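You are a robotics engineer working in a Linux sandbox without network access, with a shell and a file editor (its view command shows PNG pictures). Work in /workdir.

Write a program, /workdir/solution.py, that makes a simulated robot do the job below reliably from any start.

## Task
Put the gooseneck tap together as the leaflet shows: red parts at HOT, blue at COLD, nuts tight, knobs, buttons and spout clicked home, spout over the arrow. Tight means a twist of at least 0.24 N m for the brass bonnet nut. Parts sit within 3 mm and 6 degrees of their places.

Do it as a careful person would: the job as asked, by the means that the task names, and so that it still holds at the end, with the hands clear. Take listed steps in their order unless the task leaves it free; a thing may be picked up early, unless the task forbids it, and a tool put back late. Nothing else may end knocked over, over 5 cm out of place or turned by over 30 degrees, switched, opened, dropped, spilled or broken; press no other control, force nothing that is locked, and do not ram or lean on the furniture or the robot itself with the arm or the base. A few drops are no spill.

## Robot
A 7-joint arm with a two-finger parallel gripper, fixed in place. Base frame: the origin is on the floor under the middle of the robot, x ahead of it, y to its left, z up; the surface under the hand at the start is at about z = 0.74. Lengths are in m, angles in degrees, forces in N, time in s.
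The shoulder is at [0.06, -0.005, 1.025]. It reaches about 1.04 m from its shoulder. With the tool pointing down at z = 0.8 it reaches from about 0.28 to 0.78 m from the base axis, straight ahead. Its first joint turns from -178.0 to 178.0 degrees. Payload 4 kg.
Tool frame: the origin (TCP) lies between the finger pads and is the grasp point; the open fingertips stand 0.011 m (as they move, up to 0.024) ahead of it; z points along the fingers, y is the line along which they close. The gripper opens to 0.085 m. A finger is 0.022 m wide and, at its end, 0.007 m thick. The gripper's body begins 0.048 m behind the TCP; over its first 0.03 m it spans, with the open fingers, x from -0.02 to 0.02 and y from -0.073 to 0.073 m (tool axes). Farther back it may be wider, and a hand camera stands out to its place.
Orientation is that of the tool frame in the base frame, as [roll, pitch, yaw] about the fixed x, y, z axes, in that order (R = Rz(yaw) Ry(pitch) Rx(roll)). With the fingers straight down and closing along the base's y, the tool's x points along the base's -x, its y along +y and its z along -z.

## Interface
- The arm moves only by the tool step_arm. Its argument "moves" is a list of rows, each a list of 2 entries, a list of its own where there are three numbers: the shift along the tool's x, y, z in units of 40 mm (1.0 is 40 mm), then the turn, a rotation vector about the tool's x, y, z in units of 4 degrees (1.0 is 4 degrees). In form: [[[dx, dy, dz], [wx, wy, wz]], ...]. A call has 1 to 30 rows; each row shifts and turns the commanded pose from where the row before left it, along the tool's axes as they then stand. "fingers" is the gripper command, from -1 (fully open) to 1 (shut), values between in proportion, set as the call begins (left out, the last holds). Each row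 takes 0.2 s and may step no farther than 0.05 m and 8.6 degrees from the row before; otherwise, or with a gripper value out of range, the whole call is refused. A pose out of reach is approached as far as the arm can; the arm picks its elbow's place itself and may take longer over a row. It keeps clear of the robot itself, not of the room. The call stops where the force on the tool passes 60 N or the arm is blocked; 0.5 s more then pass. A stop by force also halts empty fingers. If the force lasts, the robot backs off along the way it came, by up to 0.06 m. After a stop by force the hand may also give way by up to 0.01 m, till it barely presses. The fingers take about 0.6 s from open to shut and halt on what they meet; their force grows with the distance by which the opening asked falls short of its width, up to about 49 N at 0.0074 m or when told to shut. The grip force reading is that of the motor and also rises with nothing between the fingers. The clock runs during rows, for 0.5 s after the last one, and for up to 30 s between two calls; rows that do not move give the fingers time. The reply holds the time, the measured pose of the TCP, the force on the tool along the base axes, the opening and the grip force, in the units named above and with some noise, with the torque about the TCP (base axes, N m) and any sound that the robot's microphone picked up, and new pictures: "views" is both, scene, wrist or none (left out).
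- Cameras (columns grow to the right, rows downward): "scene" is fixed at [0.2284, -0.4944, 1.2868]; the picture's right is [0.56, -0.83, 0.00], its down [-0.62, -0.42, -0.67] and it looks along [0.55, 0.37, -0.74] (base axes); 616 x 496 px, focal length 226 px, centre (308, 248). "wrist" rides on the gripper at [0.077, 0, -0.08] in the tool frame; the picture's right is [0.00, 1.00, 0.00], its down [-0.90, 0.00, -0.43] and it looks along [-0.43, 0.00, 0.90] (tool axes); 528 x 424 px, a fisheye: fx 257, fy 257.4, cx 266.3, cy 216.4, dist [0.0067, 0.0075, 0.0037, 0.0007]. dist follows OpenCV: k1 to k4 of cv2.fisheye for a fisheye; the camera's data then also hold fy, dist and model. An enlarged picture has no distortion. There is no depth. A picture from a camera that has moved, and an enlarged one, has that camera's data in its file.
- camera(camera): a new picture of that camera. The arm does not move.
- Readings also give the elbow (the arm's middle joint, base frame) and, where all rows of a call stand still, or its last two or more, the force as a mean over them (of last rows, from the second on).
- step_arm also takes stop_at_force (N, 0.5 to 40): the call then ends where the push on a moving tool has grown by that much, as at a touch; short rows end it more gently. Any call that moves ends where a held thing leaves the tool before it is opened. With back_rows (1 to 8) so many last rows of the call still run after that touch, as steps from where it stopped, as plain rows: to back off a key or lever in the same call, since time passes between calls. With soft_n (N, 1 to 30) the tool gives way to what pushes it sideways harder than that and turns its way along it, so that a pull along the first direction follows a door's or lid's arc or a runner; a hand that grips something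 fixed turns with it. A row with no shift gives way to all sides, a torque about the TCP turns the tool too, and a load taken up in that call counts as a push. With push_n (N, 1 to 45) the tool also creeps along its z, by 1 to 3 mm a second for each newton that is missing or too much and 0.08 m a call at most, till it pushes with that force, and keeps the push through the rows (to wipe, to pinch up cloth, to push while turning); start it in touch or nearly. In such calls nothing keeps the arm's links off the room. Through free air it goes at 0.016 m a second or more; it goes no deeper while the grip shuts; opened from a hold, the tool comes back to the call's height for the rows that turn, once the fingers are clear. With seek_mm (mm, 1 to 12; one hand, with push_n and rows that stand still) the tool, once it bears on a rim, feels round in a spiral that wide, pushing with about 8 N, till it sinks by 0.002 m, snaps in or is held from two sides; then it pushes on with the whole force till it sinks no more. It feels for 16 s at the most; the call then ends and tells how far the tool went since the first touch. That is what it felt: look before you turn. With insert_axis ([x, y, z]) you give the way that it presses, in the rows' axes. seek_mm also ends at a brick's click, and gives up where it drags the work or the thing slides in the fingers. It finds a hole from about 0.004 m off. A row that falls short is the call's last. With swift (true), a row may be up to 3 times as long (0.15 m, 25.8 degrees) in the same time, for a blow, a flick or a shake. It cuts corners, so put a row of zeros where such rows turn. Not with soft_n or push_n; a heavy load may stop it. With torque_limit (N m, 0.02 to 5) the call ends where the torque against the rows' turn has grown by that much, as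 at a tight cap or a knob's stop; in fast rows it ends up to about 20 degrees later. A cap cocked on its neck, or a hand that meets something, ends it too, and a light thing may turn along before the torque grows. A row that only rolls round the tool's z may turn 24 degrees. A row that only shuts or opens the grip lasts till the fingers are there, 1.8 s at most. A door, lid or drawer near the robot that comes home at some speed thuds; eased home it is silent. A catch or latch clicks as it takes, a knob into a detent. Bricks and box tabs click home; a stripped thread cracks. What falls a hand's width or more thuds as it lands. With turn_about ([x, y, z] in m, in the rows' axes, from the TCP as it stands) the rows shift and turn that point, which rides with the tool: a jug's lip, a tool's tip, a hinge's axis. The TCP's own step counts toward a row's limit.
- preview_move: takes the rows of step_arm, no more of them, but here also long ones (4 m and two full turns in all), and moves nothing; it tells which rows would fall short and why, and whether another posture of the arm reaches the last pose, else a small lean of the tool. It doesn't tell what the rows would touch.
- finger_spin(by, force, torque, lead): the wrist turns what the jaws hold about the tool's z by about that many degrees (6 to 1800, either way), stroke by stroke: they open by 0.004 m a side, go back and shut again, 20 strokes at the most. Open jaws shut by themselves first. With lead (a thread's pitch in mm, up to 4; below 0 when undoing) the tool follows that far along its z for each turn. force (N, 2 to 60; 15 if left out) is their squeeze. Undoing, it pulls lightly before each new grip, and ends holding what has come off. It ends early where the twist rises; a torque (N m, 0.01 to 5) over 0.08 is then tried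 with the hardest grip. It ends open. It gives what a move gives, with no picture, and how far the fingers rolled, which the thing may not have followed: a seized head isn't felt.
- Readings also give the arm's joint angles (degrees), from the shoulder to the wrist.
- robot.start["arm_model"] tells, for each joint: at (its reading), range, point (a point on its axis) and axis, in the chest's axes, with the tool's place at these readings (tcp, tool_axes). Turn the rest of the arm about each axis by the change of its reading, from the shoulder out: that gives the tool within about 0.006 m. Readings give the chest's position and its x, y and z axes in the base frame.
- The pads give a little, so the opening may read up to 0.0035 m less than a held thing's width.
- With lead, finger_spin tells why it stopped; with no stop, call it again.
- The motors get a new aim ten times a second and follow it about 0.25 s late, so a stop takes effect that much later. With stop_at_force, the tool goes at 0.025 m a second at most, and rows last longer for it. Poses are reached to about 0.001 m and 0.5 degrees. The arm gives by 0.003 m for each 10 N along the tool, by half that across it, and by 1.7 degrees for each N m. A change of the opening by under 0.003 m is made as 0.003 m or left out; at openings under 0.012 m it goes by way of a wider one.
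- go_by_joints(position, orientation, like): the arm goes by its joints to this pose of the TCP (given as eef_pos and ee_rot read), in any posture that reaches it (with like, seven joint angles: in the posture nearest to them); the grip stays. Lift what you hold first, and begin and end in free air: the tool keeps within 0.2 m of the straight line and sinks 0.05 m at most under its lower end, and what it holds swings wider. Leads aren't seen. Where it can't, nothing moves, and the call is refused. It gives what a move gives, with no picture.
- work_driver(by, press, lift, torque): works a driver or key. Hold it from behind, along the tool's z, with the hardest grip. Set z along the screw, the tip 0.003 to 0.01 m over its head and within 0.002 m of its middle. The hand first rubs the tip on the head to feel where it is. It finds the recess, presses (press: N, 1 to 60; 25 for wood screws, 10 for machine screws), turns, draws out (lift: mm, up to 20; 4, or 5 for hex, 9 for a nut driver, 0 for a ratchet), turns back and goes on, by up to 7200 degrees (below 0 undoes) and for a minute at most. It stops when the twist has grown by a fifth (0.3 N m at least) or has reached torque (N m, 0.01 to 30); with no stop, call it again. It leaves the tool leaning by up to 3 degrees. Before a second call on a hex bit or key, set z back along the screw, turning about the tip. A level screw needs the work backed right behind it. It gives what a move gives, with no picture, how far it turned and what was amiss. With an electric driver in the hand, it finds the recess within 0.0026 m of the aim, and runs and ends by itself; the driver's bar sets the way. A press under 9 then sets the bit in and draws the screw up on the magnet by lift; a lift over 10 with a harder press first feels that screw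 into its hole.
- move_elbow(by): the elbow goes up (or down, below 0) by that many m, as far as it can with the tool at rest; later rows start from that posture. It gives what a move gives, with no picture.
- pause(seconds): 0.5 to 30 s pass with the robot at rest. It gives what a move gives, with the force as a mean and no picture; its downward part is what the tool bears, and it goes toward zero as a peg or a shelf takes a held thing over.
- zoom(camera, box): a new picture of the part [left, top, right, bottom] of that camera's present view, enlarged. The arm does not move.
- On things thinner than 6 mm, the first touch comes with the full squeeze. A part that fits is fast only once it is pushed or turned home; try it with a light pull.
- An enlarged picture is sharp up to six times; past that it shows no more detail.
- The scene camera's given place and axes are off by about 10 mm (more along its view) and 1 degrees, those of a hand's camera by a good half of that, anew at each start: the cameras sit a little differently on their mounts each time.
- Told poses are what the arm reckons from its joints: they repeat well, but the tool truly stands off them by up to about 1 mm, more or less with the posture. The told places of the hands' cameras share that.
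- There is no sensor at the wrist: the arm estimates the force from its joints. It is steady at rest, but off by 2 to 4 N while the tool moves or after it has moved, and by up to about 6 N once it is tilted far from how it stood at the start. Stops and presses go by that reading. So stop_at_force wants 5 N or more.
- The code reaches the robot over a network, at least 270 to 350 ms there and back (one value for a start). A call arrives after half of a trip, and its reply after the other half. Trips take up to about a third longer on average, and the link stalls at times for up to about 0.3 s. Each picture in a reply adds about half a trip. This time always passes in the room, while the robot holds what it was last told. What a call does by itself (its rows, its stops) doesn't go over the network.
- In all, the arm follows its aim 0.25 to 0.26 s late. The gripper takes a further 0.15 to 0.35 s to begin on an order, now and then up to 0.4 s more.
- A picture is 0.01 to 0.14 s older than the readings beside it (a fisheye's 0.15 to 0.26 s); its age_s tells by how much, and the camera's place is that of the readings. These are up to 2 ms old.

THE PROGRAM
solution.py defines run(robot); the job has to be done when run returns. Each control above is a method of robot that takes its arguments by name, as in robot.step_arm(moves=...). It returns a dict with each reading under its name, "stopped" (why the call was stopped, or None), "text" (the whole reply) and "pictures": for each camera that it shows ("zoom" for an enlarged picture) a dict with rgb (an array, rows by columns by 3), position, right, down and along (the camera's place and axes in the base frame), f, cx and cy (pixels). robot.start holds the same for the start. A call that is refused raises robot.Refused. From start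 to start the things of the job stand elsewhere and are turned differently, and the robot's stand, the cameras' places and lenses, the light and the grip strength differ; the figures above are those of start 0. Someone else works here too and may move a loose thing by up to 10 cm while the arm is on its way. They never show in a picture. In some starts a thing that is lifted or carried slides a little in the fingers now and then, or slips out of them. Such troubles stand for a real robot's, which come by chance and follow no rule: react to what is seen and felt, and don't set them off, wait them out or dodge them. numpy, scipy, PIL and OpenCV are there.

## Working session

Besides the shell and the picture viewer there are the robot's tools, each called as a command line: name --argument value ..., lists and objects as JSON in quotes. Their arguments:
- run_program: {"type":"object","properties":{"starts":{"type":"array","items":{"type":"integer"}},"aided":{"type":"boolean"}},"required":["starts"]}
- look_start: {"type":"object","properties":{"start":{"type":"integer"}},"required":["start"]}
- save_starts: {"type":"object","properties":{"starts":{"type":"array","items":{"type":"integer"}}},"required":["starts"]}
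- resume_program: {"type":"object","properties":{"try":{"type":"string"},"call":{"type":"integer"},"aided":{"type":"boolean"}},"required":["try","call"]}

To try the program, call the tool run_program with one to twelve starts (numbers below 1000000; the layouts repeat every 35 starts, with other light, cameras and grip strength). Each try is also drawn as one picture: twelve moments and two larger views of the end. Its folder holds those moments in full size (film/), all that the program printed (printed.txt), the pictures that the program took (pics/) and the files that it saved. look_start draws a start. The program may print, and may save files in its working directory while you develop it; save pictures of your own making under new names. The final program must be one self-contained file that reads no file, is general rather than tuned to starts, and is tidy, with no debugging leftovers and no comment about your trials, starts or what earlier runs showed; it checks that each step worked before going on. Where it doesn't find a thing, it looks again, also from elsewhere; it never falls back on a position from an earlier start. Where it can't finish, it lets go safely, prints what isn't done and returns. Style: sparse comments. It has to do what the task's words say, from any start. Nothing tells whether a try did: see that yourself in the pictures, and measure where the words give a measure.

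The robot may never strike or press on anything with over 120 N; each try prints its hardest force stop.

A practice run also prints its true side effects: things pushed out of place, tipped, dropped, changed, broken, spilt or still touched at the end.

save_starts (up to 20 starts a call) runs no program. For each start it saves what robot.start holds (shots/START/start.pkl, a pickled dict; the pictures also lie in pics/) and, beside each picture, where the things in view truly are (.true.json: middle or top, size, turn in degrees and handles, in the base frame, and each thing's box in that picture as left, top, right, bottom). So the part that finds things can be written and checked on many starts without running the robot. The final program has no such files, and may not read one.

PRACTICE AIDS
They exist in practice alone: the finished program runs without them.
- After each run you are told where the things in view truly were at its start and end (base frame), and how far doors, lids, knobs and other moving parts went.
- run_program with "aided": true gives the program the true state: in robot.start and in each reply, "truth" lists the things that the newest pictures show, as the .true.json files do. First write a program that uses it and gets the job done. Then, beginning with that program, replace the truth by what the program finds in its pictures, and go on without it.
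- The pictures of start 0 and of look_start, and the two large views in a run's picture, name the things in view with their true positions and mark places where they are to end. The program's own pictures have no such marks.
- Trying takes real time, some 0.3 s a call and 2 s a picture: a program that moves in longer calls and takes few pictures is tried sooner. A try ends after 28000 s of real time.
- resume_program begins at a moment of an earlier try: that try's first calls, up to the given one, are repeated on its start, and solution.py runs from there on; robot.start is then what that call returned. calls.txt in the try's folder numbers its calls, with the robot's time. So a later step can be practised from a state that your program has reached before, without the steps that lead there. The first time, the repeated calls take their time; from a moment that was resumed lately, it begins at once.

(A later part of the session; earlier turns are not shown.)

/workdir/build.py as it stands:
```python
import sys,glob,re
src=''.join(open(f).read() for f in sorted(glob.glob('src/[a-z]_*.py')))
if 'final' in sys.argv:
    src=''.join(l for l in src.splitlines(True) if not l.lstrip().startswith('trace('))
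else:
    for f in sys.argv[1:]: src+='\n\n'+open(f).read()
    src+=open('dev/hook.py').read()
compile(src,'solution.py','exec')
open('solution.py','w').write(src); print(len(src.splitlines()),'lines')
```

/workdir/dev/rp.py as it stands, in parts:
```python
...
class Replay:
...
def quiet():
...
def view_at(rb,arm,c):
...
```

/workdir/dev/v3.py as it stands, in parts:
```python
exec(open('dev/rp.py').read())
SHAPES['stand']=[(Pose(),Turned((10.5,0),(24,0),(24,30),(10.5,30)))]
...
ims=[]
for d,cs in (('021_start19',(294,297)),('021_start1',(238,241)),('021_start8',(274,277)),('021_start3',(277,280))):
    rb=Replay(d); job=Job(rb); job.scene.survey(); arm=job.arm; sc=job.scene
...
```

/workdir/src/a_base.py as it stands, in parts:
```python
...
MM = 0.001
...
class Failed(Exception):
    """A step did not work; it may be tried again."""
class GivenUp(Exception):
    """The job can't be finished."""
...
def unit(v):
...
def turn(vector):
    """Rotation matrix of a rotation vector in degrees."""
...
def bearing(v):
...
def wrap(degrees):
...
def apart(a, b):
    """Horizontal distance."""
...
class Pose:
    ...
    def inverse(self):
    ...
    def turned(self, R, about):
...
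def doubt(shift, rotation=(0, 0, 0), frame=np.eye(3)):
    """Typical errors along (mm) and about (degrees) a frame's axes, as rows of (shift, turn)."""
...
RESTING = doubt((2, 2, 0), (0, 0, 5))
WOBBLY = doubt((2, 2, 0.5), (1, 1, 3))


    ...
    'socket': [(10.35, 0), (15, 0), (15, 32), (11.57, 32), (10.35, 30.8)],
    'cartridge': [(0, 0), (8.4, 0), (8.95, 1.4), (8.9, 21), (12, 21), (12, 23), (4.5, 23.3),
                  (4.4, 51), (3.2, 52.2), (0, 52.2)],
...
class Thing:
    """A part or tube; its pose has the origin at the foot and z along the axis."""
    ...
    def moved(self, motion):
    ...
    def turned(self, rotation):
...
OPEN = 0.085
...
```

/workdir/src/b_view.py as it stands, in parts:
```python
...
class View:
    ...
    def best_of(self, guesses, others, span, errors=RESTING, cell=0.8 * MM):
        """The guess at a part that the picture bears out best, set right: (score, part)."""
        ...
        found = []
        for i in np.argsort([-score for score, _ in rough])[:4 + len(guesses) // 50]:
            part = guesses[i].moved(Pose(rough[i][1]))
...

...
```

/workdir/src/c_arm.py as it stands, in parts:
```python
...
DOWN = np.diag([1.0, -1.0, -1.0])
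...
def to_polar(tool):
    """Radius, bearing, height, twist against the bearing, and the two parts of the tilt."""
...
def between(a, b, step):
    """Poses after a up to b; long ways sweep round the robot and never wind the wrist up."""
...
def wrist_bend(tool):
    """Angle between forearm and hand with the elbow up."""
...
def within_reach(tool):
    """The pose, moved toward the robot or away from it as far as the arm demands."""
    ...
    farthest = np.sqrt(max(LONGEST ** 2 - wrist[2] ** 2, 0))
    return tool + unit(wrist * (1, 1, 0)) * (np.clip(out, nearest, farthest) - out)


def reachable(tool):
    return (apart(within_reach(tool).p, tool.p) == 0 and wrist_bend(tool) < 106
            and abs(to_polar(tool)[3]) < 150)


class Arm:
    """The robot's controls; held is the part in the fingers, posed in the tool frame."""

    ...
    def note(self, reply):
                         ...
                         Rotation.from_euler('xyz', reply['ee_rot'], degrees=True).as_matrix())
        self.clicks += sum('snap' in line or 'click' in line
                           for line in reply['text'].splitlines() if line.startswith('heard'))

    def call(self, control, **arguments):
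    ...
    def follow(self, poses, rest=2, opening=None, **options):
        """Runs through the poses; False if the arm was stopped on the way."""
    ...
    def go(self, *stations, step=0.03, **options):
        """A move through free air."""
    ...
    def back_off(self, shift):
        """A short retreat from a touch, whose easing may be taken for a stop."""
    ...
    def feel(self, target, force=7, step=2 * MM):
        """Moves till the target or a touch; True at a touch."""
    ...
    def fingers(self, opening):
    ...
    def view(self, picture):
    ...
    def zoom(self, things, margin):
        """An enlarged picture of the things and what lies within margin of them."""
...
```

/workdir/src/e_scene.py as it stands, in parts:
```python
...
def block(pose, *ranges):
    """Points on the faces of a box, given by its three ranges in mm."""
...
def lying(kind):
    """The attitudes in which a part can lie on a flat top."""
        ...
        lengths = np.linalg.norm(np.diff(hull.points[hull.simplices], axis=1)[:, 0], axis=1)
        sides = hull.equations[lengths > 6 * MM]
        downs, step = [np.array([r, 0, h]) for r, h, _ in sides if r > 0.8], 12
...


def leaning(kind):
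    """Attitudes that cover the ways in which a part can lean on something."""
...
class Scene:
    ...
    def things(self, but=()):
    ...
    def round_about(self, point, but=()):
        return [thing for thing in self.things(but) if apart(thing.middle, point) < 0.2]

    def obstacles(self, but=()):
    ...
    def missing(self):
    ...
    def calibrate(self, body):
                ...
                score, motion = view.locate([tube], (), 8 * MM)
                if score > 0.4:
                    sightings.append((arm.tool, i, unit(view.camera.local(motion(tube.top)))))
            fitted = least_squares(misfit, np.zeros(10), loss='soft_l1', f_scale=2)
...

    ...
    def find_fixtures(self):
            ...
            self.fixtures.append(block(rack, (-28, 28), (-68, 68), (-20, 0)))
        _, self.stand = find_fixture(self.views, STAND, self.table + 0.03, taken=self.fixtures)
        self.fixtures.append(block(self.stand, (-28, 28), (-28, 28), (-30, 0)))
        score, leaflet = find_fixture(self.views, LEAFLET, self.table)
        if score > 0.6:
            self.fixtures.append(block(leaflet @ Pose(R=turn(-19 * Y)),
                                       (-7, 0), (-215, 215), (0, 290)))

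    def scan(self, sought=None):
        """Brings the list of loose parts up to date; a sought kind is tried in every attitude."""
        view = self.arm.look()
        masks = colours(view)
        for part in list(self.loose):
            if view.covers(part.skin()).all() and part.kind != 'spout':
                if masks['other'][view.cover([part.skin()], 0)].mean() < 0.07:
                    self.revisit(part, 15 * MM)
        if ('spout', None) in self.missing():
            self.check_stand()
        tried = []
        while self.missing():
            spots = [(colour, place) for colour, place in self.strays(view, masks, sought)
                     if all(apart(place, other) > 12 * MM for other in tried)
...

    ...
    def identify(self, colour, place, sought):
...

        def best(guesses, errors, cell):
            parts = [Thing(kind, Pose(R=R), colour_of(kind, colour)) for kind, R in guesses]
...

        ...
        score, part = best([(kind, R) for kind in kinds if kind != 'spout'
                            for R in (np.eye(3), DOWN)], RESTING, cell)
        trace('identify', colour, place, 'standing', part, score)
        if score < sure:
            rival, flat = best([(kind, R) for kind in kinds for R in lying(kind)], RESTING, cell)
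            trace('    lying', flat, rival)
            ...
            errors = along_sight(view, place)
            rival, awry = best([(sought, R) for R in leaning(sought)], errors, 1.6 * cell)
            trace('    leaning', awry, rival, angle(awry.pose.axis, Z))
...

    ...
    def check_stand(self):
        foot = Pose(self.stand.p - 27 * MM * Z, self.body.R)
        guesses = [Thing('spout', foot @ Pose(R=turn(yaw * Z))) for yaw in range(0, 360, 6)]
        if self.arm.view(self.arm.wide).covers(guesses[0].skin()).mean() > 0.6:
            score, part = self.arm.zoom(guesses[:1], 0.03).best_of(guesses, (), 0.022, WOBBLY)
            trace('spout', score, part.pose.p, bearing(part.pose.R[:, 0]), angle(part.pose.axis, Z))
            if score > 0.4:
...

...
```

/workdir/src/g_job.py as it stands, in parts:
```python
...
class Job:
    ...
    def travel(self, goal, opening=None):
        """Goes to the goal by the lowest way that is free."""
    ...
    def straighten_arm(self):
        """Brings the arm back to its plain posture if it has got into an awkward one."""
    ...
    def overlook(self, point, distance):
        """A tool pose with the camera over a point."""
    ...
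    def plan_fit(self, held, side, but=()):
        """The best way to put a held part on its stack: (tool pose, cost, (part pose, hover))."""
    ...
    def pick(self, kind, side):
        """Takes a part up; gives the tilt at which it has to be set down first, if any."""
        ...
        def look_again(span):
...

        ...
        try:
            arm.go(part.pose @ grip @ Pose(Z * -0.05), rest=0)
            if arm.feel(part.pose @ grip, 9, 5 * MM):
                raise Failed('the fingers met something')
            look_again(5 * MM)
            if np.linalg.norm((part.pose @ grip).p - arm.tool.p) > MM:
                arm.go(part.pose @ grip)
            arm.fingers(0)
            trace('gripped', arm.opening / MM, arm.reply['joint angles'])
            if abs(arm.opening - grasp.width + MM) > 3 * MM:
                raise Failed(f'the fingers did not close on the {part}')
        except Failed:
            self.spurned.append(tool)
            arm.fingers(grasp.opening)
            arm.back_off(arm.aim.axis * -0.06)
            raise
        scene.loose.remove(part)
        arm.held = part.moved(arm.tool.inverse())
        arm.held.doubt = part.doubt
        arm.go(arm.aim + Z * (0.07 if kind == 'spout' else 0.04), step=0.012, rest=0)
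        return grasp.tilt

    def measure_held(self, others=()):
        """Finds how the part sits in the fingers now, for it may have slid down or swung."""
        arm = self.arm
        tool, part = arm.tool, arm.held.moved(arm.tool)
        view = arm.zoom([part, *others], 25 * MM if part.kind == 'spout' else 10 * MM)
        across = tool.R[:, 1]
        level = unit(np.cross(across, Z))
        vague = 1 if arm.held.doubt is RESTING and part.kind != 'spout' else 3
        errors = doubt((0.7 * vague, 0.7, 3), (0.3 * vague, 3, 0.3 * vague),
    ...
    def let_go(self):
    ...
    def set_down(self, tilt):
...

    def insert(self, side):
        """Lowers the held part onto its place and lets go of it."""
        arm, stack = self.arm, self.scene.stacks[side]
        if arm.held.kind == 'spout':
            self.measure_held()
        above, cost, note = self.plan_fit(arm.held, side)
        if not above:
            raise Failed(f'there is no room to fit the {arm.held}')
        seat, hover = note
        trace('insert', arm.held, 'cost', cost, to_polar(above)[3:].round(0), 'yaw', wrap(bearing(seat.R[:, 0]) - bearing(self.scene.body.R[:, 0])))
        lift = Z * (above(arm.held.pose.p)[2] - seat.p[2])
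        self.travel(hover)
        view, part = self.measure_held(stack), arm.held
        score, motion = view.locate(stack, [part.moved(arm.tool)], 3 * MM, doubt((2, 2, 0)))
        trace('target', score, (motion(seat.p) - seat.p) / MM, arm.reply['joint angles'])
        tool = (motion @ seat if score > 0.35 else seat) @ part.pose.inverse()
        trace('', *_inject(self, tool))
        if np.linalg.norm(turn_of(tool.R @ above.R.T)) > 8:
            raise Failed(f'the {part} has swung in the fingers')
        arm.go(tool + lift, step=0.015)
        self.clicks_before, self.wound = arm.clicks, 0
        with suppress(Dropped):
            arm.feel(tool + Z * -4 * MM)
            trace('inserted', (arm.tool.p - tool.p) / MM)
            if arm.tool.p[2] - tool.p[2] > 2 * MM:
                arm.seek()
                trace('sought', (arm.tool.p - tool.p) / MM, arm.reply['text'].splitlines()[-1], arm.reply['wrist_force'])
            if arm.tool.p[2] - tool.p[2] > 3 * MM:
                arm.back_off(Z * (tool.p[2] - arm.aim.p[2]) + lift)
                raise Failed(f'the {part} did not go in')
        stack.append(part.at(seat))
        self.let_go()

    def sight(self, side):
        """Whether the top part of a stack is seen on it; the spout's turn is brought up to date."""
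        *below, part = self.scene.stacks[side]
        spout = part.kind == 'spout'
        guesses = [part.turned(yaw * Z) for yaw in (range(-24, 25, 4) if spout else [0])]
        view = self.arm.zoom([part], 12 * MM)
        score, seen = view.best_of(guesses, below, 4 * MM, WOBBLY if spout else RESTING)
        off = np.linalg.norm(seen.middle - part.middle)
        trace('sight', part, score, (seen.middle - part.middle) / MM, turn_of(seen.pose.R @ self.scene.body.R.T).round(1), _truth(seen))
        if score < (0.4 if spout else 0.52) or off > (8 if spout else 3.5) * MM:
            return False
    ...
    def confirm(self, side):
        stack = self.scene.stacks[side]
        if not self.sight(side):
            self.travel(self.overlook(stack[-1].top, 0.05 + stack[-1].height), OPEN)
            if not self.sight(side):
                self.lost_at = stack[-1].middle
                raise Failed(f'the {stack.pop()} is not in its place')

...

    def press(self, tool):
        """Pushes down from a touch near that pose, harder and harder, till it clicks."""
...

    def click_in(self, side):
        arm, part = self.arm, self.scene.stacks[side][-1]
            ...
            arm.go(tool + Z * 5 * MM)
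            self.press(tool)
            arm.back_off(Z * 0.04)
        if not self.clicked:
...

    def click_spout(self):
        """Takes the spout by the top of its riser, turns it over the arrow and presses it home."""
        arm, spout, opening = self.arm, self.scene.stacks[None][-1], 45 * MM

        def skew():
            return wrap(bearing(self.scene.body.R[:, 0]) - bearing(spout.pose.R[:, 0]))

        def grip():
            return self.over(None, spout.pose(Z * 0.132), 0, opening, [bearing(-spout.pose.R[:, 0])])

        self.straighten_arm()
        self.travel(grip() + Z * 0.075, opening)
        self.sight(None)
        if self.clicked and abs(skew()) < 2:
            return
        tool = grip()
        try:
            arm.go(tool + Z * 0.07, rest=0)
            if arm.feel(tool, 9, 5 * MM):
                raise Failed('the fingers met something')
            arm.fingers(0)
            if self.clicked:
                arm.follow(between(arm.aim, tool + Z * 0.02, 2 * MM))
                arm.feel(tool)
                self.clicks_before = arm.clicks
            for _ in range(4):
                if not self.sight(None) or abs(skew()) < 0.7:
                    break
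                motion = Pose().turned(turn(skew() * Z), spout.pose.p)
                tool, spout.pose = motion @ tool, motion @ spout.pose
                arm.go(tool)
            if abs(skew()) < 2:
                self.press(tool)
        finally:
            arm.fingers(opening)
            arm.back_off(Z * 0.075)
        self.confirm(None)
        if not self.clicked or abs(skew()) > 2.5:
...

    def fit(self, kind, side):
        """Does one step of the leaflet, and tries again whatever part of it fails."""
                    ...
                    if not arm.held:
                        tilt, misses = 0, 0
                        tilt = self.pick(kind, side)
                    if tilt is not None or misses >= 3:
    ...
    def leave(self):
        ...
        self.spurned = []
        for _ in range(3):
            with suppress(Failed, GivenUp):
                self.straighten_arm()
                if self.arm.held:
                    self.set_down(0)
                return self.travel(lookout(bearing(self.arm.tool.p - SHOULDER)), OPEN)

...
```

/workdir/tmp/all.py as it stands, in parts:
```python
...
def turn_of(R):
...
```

```bash
cd /workdir && cp -r src tmp/src_021 && python3 - <<'E'
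import re
def sub(f,a,b,n=1):
    s=open(f).read(); assert s.count(a)>=1,(f,a); assert n!=1 or s.count(a)==1,(f,a,s.count(a)); open(f,'w').write(s.replace(a,b))
A,B,C,E_,F,G=['src/'+x for x in 'a_base.py b_view.py c_arm.py e_scene.py f_plan.py g_job.py'.split()]
sub(A,"WOBBLY = doubt((2, 2, 0.5), (1, 1, 3))\n","STEADY = doubt((2, 2, 1), (0.3, 0.3, 3))\nWOBBLY = doubt((2, 2, 0.5), (1, 1, 3))\n")
sub(A,"    'cartridge': [(0, 0), (8.4, 0)","    'stand': [(10.5, 0), (24, 0), (24, 30), (10.5, 30)],\n    'cartridge': [(0, 0), (8.4, 0)")
sub(B,"[:4 + len(guesses) // 50]","[:4 + len(guesses) // 20]")
sub(C,"""    return tool + unit(wrist * (1, 1, 0)) * (np.clip(out, nearest, farthest) - out)
""","""    outward = unit(wrist * (1, 1, 0))
    tool += outward * (np.clip(out, nearest, farthest) - out)
    for _ in range(12):
        if wrist_bend(tool) < 107:
            break
        tool += outward * -4 * MM
    return tool
""")
sub(C,"""    return (apart(within_reach(tool).p, tool.p) == 0 and wrist_bend(tool) < 106
            and abs(to_polar(tool)[3]) < 150)""","""    return apart(within_reach(tool).p, tool.p) == 0 and abs(to_polar(tool)[3]) < 150""")
sub(C,"""        self.clicks += sum('snap' in line or 'click' in line
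                           for line in reply['text'].splitlines() if line.startswith('heard'))
""","""        heard = ' '.join(line for line in reply['text'].splitlines() if line.startswith('heard'))
        self.clicks += heard.count('snap') + heard.count('click') - heard.count('pop')
""")
sub(C,'''"""The robot's controls; held is the part in the fingers, posed in the tool frame."""''',
'''"""The robot's controls.

    held is the part in the fingers, posed in the tool frame; clicks counts the catches that
    were heard to take, less those that were heard to let go.
    """''')
sub(E_,"lengths > 6 * MM","lengths > 5 * MM")
sub(E_,"""        return [thing for thing in self.things(but) if apart(thing.middle, point) < 0.2]
""","""        return [thing for thing in (*self.things(but), self.stand)
                if apart(thing.middle, point) < 0.2]
""")
sub(E_,"""        _, self.stand = find_fixture(self.views, STAND, self.table + 0.03, taken=self.fixtures)
        self.fixtures.append(block(self.stand, (-28, 28), (-28, 28), (-30, 0)))
        score, leaflet = find_fixture(self.views, LEAFLET, self.table)
        if score > 0.6:
            self.fixtures.append(block(leaflet @ Pose(R=turn(-19 * Y)),
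                                       (-7, 0), (-215, 215), (0, 290)))
""","""        score, leaflet = find_fixture(self.views, LEAFLET, self.table)
        if score > 0.6:
            self.fixtures.append(block(leaflet @ Pose(R=turn(-19 * Y)),
                                       (-7, 0), (-215, 215), (0, 290)))
        self.stand = None
        self.find_stand(self.views)

    def find_stand(self, views):
        \"\"\"Looks for the spout's stand, which is kept as the last of the fixtures.\"\"\"
        others = self.fixtures[:-1] if self.stand else self.fixtures
        score, top = find_fixture(views, STAND, self.table + 0.03, taken=others)
        trace('stand', score, top.p)
        if score > 0.6 or not self.stand:
            self.stand = Thing('stand', top + Z * -0.03)
            self.fixtures = [*others, block(top, (-28, 28), (-28, 28), (-30, 0))]
""")
sub(E_,"""        if ('spout', None) in self.missing():
            self.check_stand()
""","""        if ('spout', None) in self.missing():
            if sought == 'spout':
                self.find_stand([view])
            self.check_stand()
""")
sub(E_,"""        foot = Pose(self.stand.p - 27 * MM * Z, self.body.R)
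""","""        foot = Pose(self.stand.pose(Z * 3 * MM), self.body.R)
""")
sub(E_,"""            score, part = self.arm.zoom(guesses[:1], 0.03).best_of(guesses, (), 0.022, WOBBLY)
""","""            view = self.arm.zoom(guesses[:1], 0.03)
            score, part = view.best_of(guesses, [self.stand], 0.022, WOBBLY)
""")
sub(E_,"""            if score > 0.4:
                part.doubt = WOBBLY""","""            if score > 0.5:
                part.doubt = STEADY""")
sub(E_,"rival, awry = best([(sought, R) for R in leaning(sought)], errors, 1.6 * cell)","rival, awry = best([(sought, R) for R in leaning(sought)], errors)")
sub(E_,"def best(guesses, errors, cell):","def best(guesses, errors=RESTING):")
sub(E_,"for R in (np.eye(3), DOWN)], RESTING, cell)","for R in (np.eye(3), DOWN)])")
sub(E_,"for R in lying(kind)], RESTING, cell)","for R in lying(kind)])")

s=open(G).read()
a=s.index("        try:\n            arm.go(part.pose @ grip @ Pose(Z * -0.05), rest=0)"); b=s.index("    def measure_held")
s=s[:a]+'''        try:
            arm.go(part.pose @ grip @ Pose(Z * -0.05), rest=0)
            if arm.feel(part.pose @ grip, 9, 5 * MM):
                raise Failed('the fingers met something')
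            look_again(5 * MM)
            if np.linalg.norm((part.pose @ grip).p - arm.tool.p) > MM:
                arm.go(part.pose @ grip)
            arm.fingers(0)
            trace('gripped', arm.opening / MM, arm.reply['joint angles'])
            if abs(arm.opening - grasp.width + MM) > 3 * MM:
                raise Failed(f'the fingers did not close on the {part}')
            arm.held = part.moved(arm.tool.inverse())
            arm.held.doubt = part.doubt
            scene.loose.remove(part)
            arm.back_off(Z * (0.07 if kind == 'spout' else 0.04))
        except Dropped:
            raise
        except Failed:
            self.spurned.append(tool)
            if arm.held:
                arm.feel(part.pose @ grip)
                arm.held = None
                scene.loose.append(part)
            arm.fingers(grasp.opening)
            arm.back_off(arm.aim.axis * -0.06)
            raise
        return grasp.tilt

'''+s[b:]
a=s.index("    def press(self, tool):"); b=s.index("    def click_in")
s=s[:a]+'''    def force(self, tool, home):
        """Presses a part home from a touch near that pose, or pulls it out, harder and harder."""
        arm = self.arm
        idle = np.array(arm.reply['wrist_force'])
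        if home:
            arm.feel(tool + Z * -4 * MM)
        start = arm.aim.p[2]
        while self.clicked != home and abs(arm.aim.p[2] - start) < 0.05:
            force = arm.reply['wrist_force'] - idle
            stride = (4 if abs(force[2]) < 40 else 2) * (-1 if home else 1)
            goal = arm.aim + np.r_[force[:2] * 0.1, stride] * MM
            if abs(force[2]) > 52 or not arm.follow(between(arm.aim, goal, 2.5 * MM)):
                break
        trace('pressed' if home else 'pulled', self.clicked, (arm.tool.p - tool.p) / MM, 'deep', (start - arm.aim.p[2]) / MM, np.array(arm.reply['wrist_force']) - idle)
        arm.follow(between(arm.aim, Pose(arm.tool.p, tool.R) + Z * MM, 6 * MM), rest=1)

'''+s[b:]
s=s.replace("            self.press(tool)\n            arm.back_off(Z * 0.04)","            self.force(tool, home=True)\n            arm.back_off(Z * 0.04)")
a=s.index("    def click_spout(self):"); b=s.index("    def fit(self, kind, side):")
s=s[:a]+'''    def click_spout(self):
        """Takes the spout by the top of its riser, turns it over the arrow and presses it home."""
        arm, spout, opening = self.arm, self.scene.stacks[None][-1], 45 * MM

        def hover():
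            tool = self.over(None, spout.pose(Z * 0.132), 0, opening, [bearing(-spout.pose.R[:, 0])])
            self.travel(tool + Z * 0.075, opening)
            return tool

        self.straighten_arm()
        for _ in range(5):
            hover()
            self.confirm(None)
            skew = wrap(bearing(self.scene.body.R[:, 0]) - bearing(spout.pose.R[:, 0]))
            if self.clicked and abs(skew) < 2.5:
                return
            tool = hover()
            try:
                if arm.feel(tool, 9, 5 * MM):
                    raise Failed('the fingers met something')
                arm.fingers(0)
                if self.clicked:
                    self.force(tool, home=False)
                    arm.feel(tool)
                if self.clicked:
                    raise GivenUp('the spout has clicked in beside the arrow')
                motion = Pose().turned(turn(skew * Z), spout.pose.p)
                tool, spout.pose = motion @ tool, motion @ spout.pose
                arm.go(tool)
                if abs(skew) < 3:
                    self.force(tool, home=True)
            finally:
                arm.fingers(opening)
                arm.back_off(Z * 0.075)
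        raise Failed('the spout is not home over the arrow')

'''+s[b:]
s=s.replace("""                        tilt, misses = 0, 0
                        tilt = self.pick(kind, side)""","""                        misses = 0
                        tilt = self.pick(kind, side)""")
s=s.replace("""        for _ in range(3):
            with suppress(Failed, GivenUp):
                self.straighten_arm()
                if self.arm.held:
                    self.set_down(0)
""","""        for attempt in range(5):
            with suppress(Failed, GivenUp):
                if self.arm.held and attempt > 2:
                    self.let_go()
                self.straighten_arm()
                if self.arm.held:
                    self.set_down(0)
""")
s=s.replace("""                self.lost_at = stack[-1].middle
                raise Failed(f'the {stack.pop()} is not in its place')""","""                part = stack.pop()
                self.lost_at = part.middle
                raise Failed(f'the {part} is not in its place')""")
open(G,'w').write(s)
E
cat > dev/x_drop.py <<'E'
import random as _random
_rnd = _random.Random()
_dropped = set()
_old_insert = Job.insert
def _insert(self, side):
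    arm = self.arm; key = (arm.held.kind, side)
    if key not in _dropped:
        _dropped.add(key)
        if _rnd.random() < (0.8 if arm.held.kind == 'spout' else 0.5):
            above, cost, note = self.plan_fit(arm.held, side)
            mode = _rnd.choice(['lift', 'way', 'way', 'hover'])
            if mode == 'hover':
                self.travel(note[1])
            elif mode == 'way':
                rows = []
                old = arm.follow
                arm.follow = lambda poses, **k: (rows.extend(poses), setattr(arm, 'aim', poses[-1]), True)[2]
                aim = arm.aim; rec = arm.recentre; arm.recentre = lambda: None
                self.travel(note[1])
                del arm.follow, arm.recentre; arm.aim = aim
                arm.follow(rows[:max(1, int(len(rows) * _rnd.uniform(0.3, 0.95)))])
            trace('INJECT drop', arm.held, mode, arm.tool.p)
            arm.fingers(OPEN)
    return _old_insert(self, side)
Job.insert = _insert
E
python3 build.py dev/x_drop.py; grep -n "def fit(self, kind" -A36 src/g_job.py
```

```text
1760 lines
424:    def fit(self, kind, side):
425-        """Does one step of the leaflet, and tries again whatever part of it fails."""
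426-        arm, stack = self.arm, self.scene.stacks[side]
427-        self.spurned, tilt, misses = [], None, 0
428-        for _ in range(ATTEMPTS):
429-            try:
430-                self.straighten_arm()
431-                if stack[-1].kind == kind and misses >= 3 and not self.clicked:
432-                    self.scene.loose.append(stack.pop())
433-                if stack[-1].kind != kind:
434-                    if not arm.held:
435-                        misses = 0
436-                        tilt = self.pick(kind, side)
437-                    if tilt is not None or misses >= 3:
438-                        self.set_down(tilt or 0)
439-                        continue
440-                    self.insert(side)
441-                    misses = 0
442-                self.confirm(side)
443-                if kind == 'nut':
444-                    self.tighten(side)
445-                elif kind == 'spout':
446-                    self.click_spout()
447-                elif kind in ('knob', 'button'):
448-                    self.click_in(side)
449-                return
450-            except Failed as problem:
451-                print(f'{kind}: {problem}')
452-                trace('PROBLEM', problem)
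453-                misses += 1
454-                if isinstance(problem, Dropped):
455-                    self.lost_at = arm.tool.p
456-        raise GivenUp(f'the {kind} could not be fitted')
457-
458-    def leave(self):
459-        """Puts down whatever is still held, and takes the hand away."""
460-        self.spurned = []
```

```bash
cd /workdir && python3 - <<'E'
G='src/g_job.py'
s=open(G).read()
a=s.index("    def insert(self, side):"); b=s.index("    def sight(self, side):")
s=s[:a]+'''    def insert(self, side):
        """Brings the held part to its place and lets go of it; it may also drop into place."""
        arm = self.arm
        if arm.held.kind == 'spout':
            self.measure_held()
        above, cost, note = self.plan_fit(arm.held, side)
        if not above:
            raise Failed(f'there is no room to fit the {arm.held}')
        seat, hover = note
        trace('insert', arm.held, 'cost', cost, to_polar(above)[3:].round(0), 'yaw', wrap(bearing(seat.R[:, 0]) - bearing(self.scene.body.R[:, 0])))
        placed, self.clicks_before, self.wound = arm.held.at(seat), arm.clicks, 0
        try:
            self.travel(hover)
            self.lower(self.scene.stacks[side], seat, above)
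        except Dropped:
            trace('DROPPED', apart(arm.tool.p, above.p))
            if apart(arm.tool.p, above.p) > 0.03:
                raise
        self.scene.stacks[side].append(placed)
        self.let_go()

    def lower(self, stack, seat, above):
        """Lines the held part up with the stack by sight, and feels it down to its seat."""
        arm = self.arm
        lift = Z * (above(arm.held.pose.p)[2] - seat.p[2])
        view, part = self.measure_held(stack), arm.held
        score, motion = view.locate(stack, [part.moved(arm.tool)], 3 * MM, doubt((2, 2, 0)))
        trace('target', score, (motion(seat.p) - seat.p) / MM, arm.reply['joint angles'])
        tool = (motion @ seat if score > 0.35 else seat) @ part.pose.inverse()
        trace('', *_inject(self, tool))
        if np.linalg.norm(turn_of(tool.R @ above.R.T)) > 8:
            raise Failed(f'the {part} has swung in the fingers')
        arm.go(tool + lift, step=0.015)
        arm.feel(tool + Z * -4 * MM)
        trace('inserted', (arm.tool.p - tool.p) / MM)
        if arm.tool.p[2] - tool.p[2] > 2 * MM:
            arm.seek()
            trace('sought', (arm.tool.p - tool.p) / MM, arm.reply['text'].splitlines()[-1][:60], arm.reply['wrist_force'])
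        if arm.tool.p[2] - tool.p[2] > 3 * MM:
            arm.back_off(Z * (tool.p[2] - arm.aim.p[2]) + lift)
            raise Failed(f'the {part} did not go in')

'''+s[b:]
open(G,'w').write(s)
E
cat > dev/v4.py <<'E'
exec(open('dev/rp.py').read())
import re
quiet()
order=['cartridge','nut','knob','button']
for d in ('021_start19','021_start1','021_start8','021_start3'):
    rb=Replay(d); job=Job(rb); job.scene.survey(); arm=job.arm; sc=job.scene
    out=[]
    for l in open(f'runs/{d}/trace.txt'):
        m=re.match(r'\[(\d+)\] (sight|target) (red |blue )?(\w+)?',l)
        if not m or m[2]!='sight' or m[4] in('spout',): continue
        c=int(m[1]); v=view_at(rb,arm,c); kind=m[4]
        side=min(sc.stacks,key=lambda s:apart(sc.stacks[s][0].pose.p,arm.tool(Z*0.06)))
        seq=['collar','spout'] if side is None else order
        i=seq.index(kind)
        st=[sc.stacks[side][0]]+[Thing(k,job.seat(k,side,True)) for k in seq[:i+1]]
        if i+1<len(seq):
            p=Thing(seq[i+1],job.seat(seq[i+1],side))
            sp=p.kind=='spout'
            s,seen=v.best_of([p.turned(y*Z) for y in (range(-24,25,4) if sp else [0])],st,4*MM,WOBBLY if sp else RESTING)
            out.append(f'{p.kind} {s:.2f} {np.linalg.norm(seen.middle-p.middle)/MM:.1f}')
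    # empty seats, from the calibration pictures
    cs=[i+1 for i,(n,k,r) in enumerate(rb.log[:22]) if n=='zoom'][1:5]
    for c in cs:
        v=view_at(rb,arm,c)
        for k,side in (('cartridge','red'),('collar',None)):
            p=Thing(k,job.seat(k,side)); s,seen=v.best_of([p],sc.stacks[side],4*MM); out.append(f'{k} {s:.2f} {np.linalg.norm(seen.middle-p.middle)/MM:.1f}')
    print(d,' | '.join(out))
E
python3 dev/v4.py; cat runs/02*/trace.txt | grep " sight " | grep -v spout | awk '{k=($3=="red"||$3=="blue")?$4:$3; s=($3=="red"||$3=="blue")?$5:$4; if(!(k in m)||s<m[k])m[k]=s} END{for(k in m)print k,m[k]}'
```

```text
021_start19 nut 0.36 6.4 | nut 0.54 6.0 | knob 0.16 6.3 | knob 0.16 6.9 | button 0.25 5.4 | button 0.25 4.6 | spout 0.28 9.0 | cartridge 0.35 2.7 | collar 0.35 6.2 | cartridge 0.47 5.4 | collar 0.42 6.3 | cartridge 0.35 3.0 | collar 0.33 5.4 | cartridge 0.43 2.2 | collar 0.43 4.7
021_start1 nut 0.45 8.2 | nut 0.41 7.1 | knob 0.12 6.5 | knob 0.17 7.3 | button 0.25 6.6 | button 0.24 3.9 | spout 0.43 2.1 | cartridge 0.35 2.7 | collar 0.36 5.2 | cartridge 0.39 3.1 | collar 0.41 7.3 | cartridge 0.31 4.1 | collar 0.32 4.9 | cartridge 0.40 2.5 | collar 0.40 3.7
021_start8 nut 0.47 7.8 | nut 0.46 8.6 | knob 0.13 3.5 | knob 0.23 6.3 | button 0.21 6.2 | button 0.25 3.9 | spout 0.27 8.6 | cartridge 0.34 2.8 | collar 0.31 5.3 | cartridge 0.36 2.5 | collar 0.38 5.6 | cartridge 0.35 2.1 | collar 0.29 5.6 | cartridge 0.42 2.9 | collar 0.36 5.0
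021_start3 nut 0.22 3.8 | nut 0.44 9.1 | knob 0.16 5.6 | knob 0.08 4.1 | button 0.25 7.1 | button 0.27 5.5 | spout 0.21 4.1 | cartridge 0.42 3.5 | collar 0.24 5.5 | cartridge 0.46 2.3 | collar 0.41 4.6 | cartridge 0.34 3.8 | collar 0.26 4.9 | cartridge 0.59 2.9 | collar 0.46 5.2
nut 0.801
cartridge 0.786
knob 0.742
button 0.906
collar 0.748
```

```bash
cd /workdir && python3 - <<'E'
G='src/g_job.py'
s=open(G).read()
def sub(a,b):
    global s
    assert s.count(a)==1,a; s=s.replace(a,b)
sub("def sight(self, side):","def sight(self, side, enough):")
sub("if score < (0.4 if spout else 0.52) or off","if score < enough or off")
sub("""        if not self.sight(side):
            self.travel(self.overlook(stack[-1].top, 0.05 + stack[-1].height), OPEN)
            if not self.sight(side):""","""        if not self.sight(side, 0.68):
            self.travel(self.overlook(stack[-1].top, 0.05 + stack[-1].height), OPEN)
            if not self.sight(side, 0.6):""")
sub("""                self.confirm(side)
                if kind == 'nut':
                    self.tighten(side)
                elif kind == 'spout':
                    self.click_spout()
                elif""","""                if kind == 'spout':
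                    return self.click_spout()
                self.confirm(side)
                if kind == 'nut':
                    self.tighten(side)
                elif""")
open(G,'w').write(s)
E
python3 build.py dev/x_drop.py
```

```text
1769 lines
```

run_program --starts '[2,9,11,19]' --aided true

```text
start 2: the program ran to its end; ended at 1131 s after 417 calls; force stops 0; side effects: none; picture: runs/022_start2/film.png
truly, at the start (base frame, m): red cartridge middle [0.741, 0.115, 0.766], turned 146.0 degrees; blue cartridge middle [0.461, 0.252, 0.766], turned -30.0 degrees; chrome spout collar middle [0.683, 0.036, 0.756], turned 173.0 degrees; brass bonnet nut middle [0.808, 0.302, 0.748], turned -44.0 degrees; brass bonnet nut middle [0.475, 0.177, 0.748], turned 155.0 degrees; white tap knob middle [0.417, -0.234, 0.755], turned -81.0 degrees; white tap knob middle [0.446, -0.394, 0.755], turned -68.0 degrees; red index button middle [0.616, 0.25, 0.747], turned 85.0 degrees; blue index button middle [0.56, 0.233, 0.747], turned 157.0 degrees; gooseneck spout middle [0.666, -0.35, 0.835], turned -90.0 degrees
truly, at the end (base frame, m): chrome spout collar middle [0.61, -0.049, 0.806], turned 93.0 degrees; brass bonnet nut middle [0.61, -0.152, 0.81], turned 157.0 degrees; brass bonnet nut middle [0.61, 0.052, 0.81], turned 139.0 degrees; white tap knob middle [0.61, 0.052, 0.835], turned -41.0 degrees; white tap knob middle [0.61, -0.152, 0.835], turned -27.0 degrees; red index button middle [0.61, 0.052, 0.852], turned -5.0 degrees; blue index button middle [0.61, -0.152, 0.852], turned 114.0 degrees; gooseneck spout middle [0.558, -0.049, 0.885], turned -91.0 degrees
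cartridge: the part slipped out of the fingers
cartridge: the part slipped out of the fingers
nut: the part slipped out of the fingers
nut: the part slipped out of the fingers
nut: the nut is not as it was
button: the part slipped out of the fingers
spout: the part slipped out of the fingers
The tap is assembled.

start 9: the program ran to its end; ended at 1742 s after 475 calls; force stops 0; side effects: none; picture: runs/022_start9/film.png
truly, at the start (base frame, m): red cartridge middle [0.618, 0.492, 0.766], turned 9.0 degrees; blue cartridge middle [0.73, 0.115, 0.766], turned 147.0 degrees; chrome spout collar middle [0.732, -0.043, 0.756], turned -94.0 degrees; brass bonnet nut middle [0.785, 0.434, 0.748], turned 6.0 degrees; brass bonnet nut middle [0.601, 0.388, 0.748], turned 77.0 degrees; white tap knob middle [0.475, -0.008, 0.755], turned 76.0 degrees; white tap knob middle [0.556, -0.048, 0.755], turned -107.0 degrees; red index button middle [0.463, 0.403, 0.747], turned 180.0 degrees; blue index button middle [0.547, 0.388, 0.747], turned -44.0 degrees; gooseneck spout middle [0.666, -0.15, 0.835], turned -90.0 degrees
truly, at the end (base frame, m): chrome spout collar middle [0.61, 0.15, 0.806], turned -53.0 degrees; brass bonnet nut middle [0.61, 0.049, 0.81], turned 176.0 degrees; brass bonnet nut middle [0.61, 0.252, 0.81], turned 72.0 degrees; white tap knob middle [0.61, 0.049, 0.835], turned -10.0 degrees; white tap knob middle [0.61, 0.252, 0.835], turned 14.0 degrees; red index button middle [0.61, 0.252, 0.852], turned 3.0 degrees; blue index button middle [0.61, 0.049, 0.852], turned -73.0 degrees; gooseneck spout middle [0.592, 0.018, 0.77], turned 23.0 degrees
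cartridge: the part slipped out of the fingers
cartridge: the arm was held up on its way
nut: the part slipped out of the fingers
knob: the part slipped out of the fingers
knob: the knob is not as it was
knob: the knob is not as it was
button: the part slipped out of the fingers
collar: the part slipped out of the fingers
spout: the part slipped out of the fingers
spout: there is no room to take the spout
spout: there is no room to take the spout
spout: there is no room to take the spout
spout: there is no room to take the spout
spout: there is no room to take the spout
spout: there is no room to take the spout
spout: there is no room to take the spout
spout: there is no room to take the spout
spout: there is no room to take the spout
spout: there is no room to take the spout
spout: there is no room to take the spout
spout: there is no room to take the spout
spout: there is no room to take the spout
spout: there is no room to take the spout
spout: there is no room to take the spout
spout: there is no room to take the spout
spout: there is no room to take the spout
spout: there is no room to take the spout
spout: there is no room to take the spout
Stopped: the spout could not be fitted. Not done: spout.

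start 11: the program ran to its end; ended at 1004 s after 494 calls; force stops 0; side effects: none; picture: runs/022_start11/film.png
truly, at the start (base frame, m): red cartridge middle [0.675, 0.419, 0.766], turned -59.0 degrees; blue cartridge middle [0.507, 0.027, 0.766], turned 149.0 degrees; chrome spout collar middle [0.484, -0.103, 0.756], turned 148.0 degrees; brass bonnet nut middle [0.576, 0.243, 0.748], turned 103.0 degrees; brass bonnet nut middle [0.64, 0.229, 0.748], turned -151.0 degrees; white tap knob middle [0.342, -0.158, 0.755], turned 112.0 degrees; white tap knob middle [0.481, -0.466, 0.755], turned 175.0 degrees; red index button middle [0.425, 0.306, 0.747], turned 80.0 degrees; blue index button middle [0.484, 0.132, 0.747], turned -74.0 degrees; gooseneck spout middle [0.666, -0.35, 0.835], turned -90.0 degrees
truly, at the end (base frame, m): red cartridge middle [0.611, 0.052, 0.818], turned -79.0 degrees; blue cartridge middle [0.61, -0.151, 0.818], turned 48.0 degrees; chrome spout collar middle [0.484, -0.103, 0.756], turned 147.0 degrees; brass bonnet nut middle [0.386, 0.029, 0.758], turned -90.0 degrees; brass bonnet nut middle [0.61, 0.052, 0.81], turned -137.0 degrees; white tap knob middle [0.342, -0.158, 0.755], turned 112.0 degrees; white tap knob middle [0.481, -0.466, 0.755], turned 175.0 degrees; red index button middle [0.425, 0.306, 0.747], turned 80.0 degrees; blue index button middle [0.484, 0.132, 0.747], turned -74.0 degrees; gooseneck spout middle [0.666, -0.35, 0.835], turned -90.0 degrees
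cartridge: the part slipped out of the fingers
nut: the part slipped out of the fingers
Stopped: the nut could not be fitted. Not done: nut at COLD, knob at HOT, knob at COLD, button at HOT, button at COLD, collar, spout.

start 19: the program ran to its end; ended at 1218 s after 523 calls; force stops 0; side effects: none; picture: runs/022_start19/film.png
truly, at the start (base frame, m): red cartridge middle [0.374, 0.562, 0.766], turned -64.0 degrees; blue cartridge middle [0.399, 0.751, 0.766], turned -27.0 degrees; chrome spout collar middle [0.554, 0.202, 0.756], turned 74.0 degrees; brass bonnet nut middle [0.357, 0.626, 0.748], turned -72.0 degrees; brass bonnet nut middle [0.441, 0.37, 0.748], turned -9.0 degrees; white tap knob middle [0.699, 0.152, 0.755], turned -72.0 degrees; white tap knob middle [0.668, 0.002, 0.755], turned 130.0 degrees; blue index button middle [0.238, 0.487, 0.747], turned 85.0 degrees; gooseneck spout middle [0.86, 0.224, 0.835], turned -45.0 degrees
truly, at the end (base frame, m): chrome spout collar middle [0.554, 0.202, 0.756], turned 74.0 degrees; brass bonnet nut middle [0.68, 0.324, 0.81], turned -28.0 degrees; brass bonnet nut middle [0.536, 0.468, 0.81], turned -7.0 degrees; white tap knob middle [0.68, 0.324, 0.835], turned -71.0 degrees; white tap knob middle [0.536, 0.468, 0.835], turned 177.0 degrees; red index button middle [0.337, 0.352, 0.752], turned -30.0 degrees; blue index button middle [0.238, 0.487, 0.747], turned 85.0 degrees; gooseneck spout middle [0.86, 0.224, 0.835], turned -45.0 degrees
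cartridge: the part slipped out of the fingers
cartridge: the red cartridge has swung in the fingers
nut: the part slipped out of the fingers
knob: the part slipped out of the fingers
button: the part slipped out of the fingers
button: the red button is not as it was
button: the part slipped out of the fingers
button: the red button is not as it was
Stopped: the button could not be fitted. Not done: button at HOT, button at COLD, collar, spout.
```

```bash
cd /workdir; cat > dev/tr.sh <<'E'
#!/bin/bash
# tr.sh run from to
awk -F'[][]' -v a=$2 -v b=$3 '$2>=a && $2<=b' runs/$1/trace.txt | grep -vE "^\[[0-9]+\] (target|sight|spin|gripped|    stopped: (stopped in row [0-9]+: the force|the twist)|   stopped: (stopped in row [0-9]+: the force|the twist)|    heard|inserted)" | sed -E 's/([0-9]\.[0-9]{3})[0-9]/\1/g; s/ +/ /g' | cut -c1-${4:-140}
E
chmod +x dev/tr.sh; dev/tr.sh 022_start11 80 260
```

```text
[82] revisit blue cartridge 0.867 [-0.250 -1.451 0. ] | err [-0. -2. -1.] tilt 81/81
[85] revisit blue cartridge 0.881 [-0.299 -0.612 0. ] | err [-0. -3. -1.] tilt 81/81
[87] insert blue cartridge cost 4.2 [ -5. -0. -45.] yaw 160.0
[90] held blue cartridge 0.786 [ 0.322 1.015 -0.202] [-0.140 0.124 -0.110] | err [-0. -1. -2.] tilt 0/0
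[95] unwinding [-4.3 27.6 8.3 133.3 -8.6 -25.4 -1.0]
[98] pick nut [0.577 0.244 0.747] 0 cost 0.026 [-16. 0. 0.] 56.0 None
[101] revisit nut 0.936 [-2.669 -1.794 0. ] | err [-1. -1. -0.] tilt 0/0
[104] revisit nut 0.901 [-0.105 -0.223 0. ] | err [-1. -1. -0.] tilt 0/0
[107] INJECT drop nut way [0.566 0.043 0.877]
[108] PROBLEM the part slipped out of the fingers
[111] identify tan [0.490 0.050 0.754] standing nut 0.755
[111] lying nut 0.433
[111] leaning nut 0.762 28.7
[111] listed nut 0.755 [0.488 0.049 0.747] 180.0 | err [ 0. -0. -0.] tilt 180/180
[111] pick nut [0.641 0.230 0.747] 0 cost 0.929 [-22. 0. 0.] 56.0 None
[114] revisit nut 0.927 [-2.618 -1.701 0. ] | err [-1. -1. -0.] tilt 0/0
[117] revisit nut 0.868 [-0.262 -0.029 0. ] | err [-1. -1. -0.] tilt 0/0
[119] insert nut cost 0.043 [ 4. 0. -0.] yaw -170.0
[122] held nut 0.745 [-0.039 -0.123 0.069 ] [0.042 0.070 0.000] | err [-0. -1. -1.] tilt 0/0
[132] pick nut [0.488 0.049 0.747] 180.0 cost 26.1 [ 39. 0. -55.] 56.0 -90
[136] revisit nut 0.737 [ 0.326 0.214 -0. ] | err [ 1. -0. -0.] tilt 180/180
[139] revisit nut 0.678 [-0.044 -0.157 -0. ] | err [ 1. -0. -0.] tilt 180/180
[141] set down nut [[0.385 0.031 0.739] 0 -90] cost 3.7 [-6. 0. 35.]
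[144] held nut 0.609 [0.168 0.715 0.074] [ 0.007 -0.620 0.004 ] | err [-1. -1. 0.] tilt 89/90
[148] unwinding [33.8 64.3 61.0 84.8 141.2 -94.6 -145.8]
[154] identify tan [0.386 0.029 0.754] standing nut 0.359
[154] lying nut 0.734
[154] leaning nut 0.744 90.7
[154] listed nut 0.734 [0.386 0.028 0.757] 89.5 | err [-0. -0. -1.] tilt 90/90
[154] pick nut [0.386 0.028 0.757] 89.5 cost 18.0 [-7. 0. 0.] 56.0 -90
[157] revisit nut 0.788 [-0.307 0.183 0. ] | err [-0. 0. -1.] tilt 90/90
[160] revisit nut 0.662 [-0.320 -0.232 0. ] | err [-1. -0. -1.] tilt 90/90
[162] set down nut [[0.385 0.031 0.739] 0 -90] cost 0.588 [-6. 0. -0.]
[164] held nut 0.66 [ 0.166 0.471 -0.133] [-0.000 0.272 0.007] | err [ 0. -0. -0.] tilt 90/90
[172] identify tan [0.385 0.026 0.754] standing nut 0.378
[172] lying nut 0.718
[172] leaning nut 0.746 90.6
[172] listed nut 0.718 [0.386 0.026 0.757] 89.5 | err [ 0. 0. -1.] tilt 90/90
[172] pick nut [0.386 0.026 0.757] 89.5 cost 18.0 [-6. 0. 0.] 56.0 -90
[175] revisit nut 0.784 [-0.025 -0.020 0. ] | err [ 0. 0. -1.] tilt 90/90
[178] revisit nut 0.671 [-0.391 -0.195 0. ] | err [-0. -0. -1.] tilt 90/90
[180] set down nut [[0.385 0.031 0.739] 0 -90] cost 0.594 [-6. 0. -0.]
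[182] held nut 0.67 [0.210 0.613 0.076] [-0.003 0.519 0.023] | err [-0. -1. -0.] tilt 91/91
[190] identify tan [0.386 0.033 0.754] standing nut 0.376
[190] lying nut 0.717
[190] leaning nut 0.743 91.0
[190] listed nut 0.717 [0.386 0.033 0.757] 89.5 | err [-0. -1. -1.] tilt 90/90
[190] pick nut [0.386 0.033 0.757] 89.5 cost 18.0 [-7. 0. 0.] 56.0 -90
[193] revisit nut 0.766 [-0.266 0.090 0. ] | err [-1. -1. -1.] tilt 90/90
[196] revisit nut 0.663 [-0.301 0.186 0. ] | err [-1. -1. -1.] tilt 90/90
[198] set down nut [[0.385 0.031 0.739] 0 -90] cost 0.588 [-6. 0. -0.]
[200] held nut 0.664 [ 0.226 0.692 -0.139] [-0.005 0.332 0.081] | err [-0. -0. -1.] tilt 90/90
[208] identify tan [0.386 0.037 0.754] standing nut 0.415
[208] lying nut 0.73
[208] leaning nut 0.763 90.9
[208] listed nut 0.73 [0.386 0.036 0.757] 89.5 | err [-0. 0. -1.] tilt 90/90
[208] pick nut [0.386 0.036 0.757] 89.5 cost 18.0 [-7. 0. 0.] 56.0 -90
[211] revisit nut 0.803 [-0.624 -0.127 0. ] | err [-1. -0. -1.] tilt 90/90
[214] revisit nut 0.686 [-0.310 -0.054 0. ] | err [-1. -0. -1.] tilt 90/90
[216] set down nut [[0.385 0.031 0.739] 0 -90] cost 0.587 [-6. 0. -0.]
[218] held nut 0.665 [0.194 0.698 0.098] [0.002 0.217 0.115] | err [-1. -0. -1.] tilt 90/90
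[226] identify tan [0.386 0.028 0.754] standing nut 0.362
[226] lying nut 0.719
[226] leaning nut 0.752 90.7
[226] listed nut 0.719 [0.386 0.027 0.757] 89.5 | err [-0. -0. -1.] tilt 90/90
[226] pick nut [0.386 0.027 0.757] 89.5 cost 18.0 [-6. 0. 0.] 56.0 -90
[229] revisit nut 0.796 [-0.341 0.081 0. ] | err [-0. -0. -1.] tilt 90/90
[232] revisit nut 0.667 [-0.027 0.081 0. ] | err [-1. 0. -1.] tilt 90/90
[234] set down nut [[0.385 0.031 0.739] 0 -90] cost 0.591 [-6. 0. -0.]
[236] held nut 0.67 [ 0.140 0.591 -0.053] [-0.003 0.361 -0.026] | err [ 0. -1. -0.] tilt 91/91
[244] identify tan [0.386 0.034 0.754] standing nut 0.358
[244] lying nut 0.737
[244] leaning nut 0.751 90.9
[244] listed nut 0.737 [0.387 0.033 0.757] 89.5 | err [ 0. -0. -1.] tilt 90/90
[244] pick nut [0.387 0.033 0.757] 89.5 cost 18.0 [-7. 0. 0.] 56.0 -90
[247] revisit nut 0.767 [-0.657 -0.153 0. ] | err [-0. -1. -1.] tilt 90/90
[250] revisit nut 0.694 [ 0.082 -0.199 0. ] | err [-0. -1. -1.] tilt 90/90
[252] set down nut [[0.385 0.031 0.739] 0 -90] cost 0.58 [-6. 0. -0.]
[254] held nut 0.677 [-0.016 0.498 0.287] [-0.000 0.288 0.020] | err [-1. -1. -1.] tilt 91/91
```

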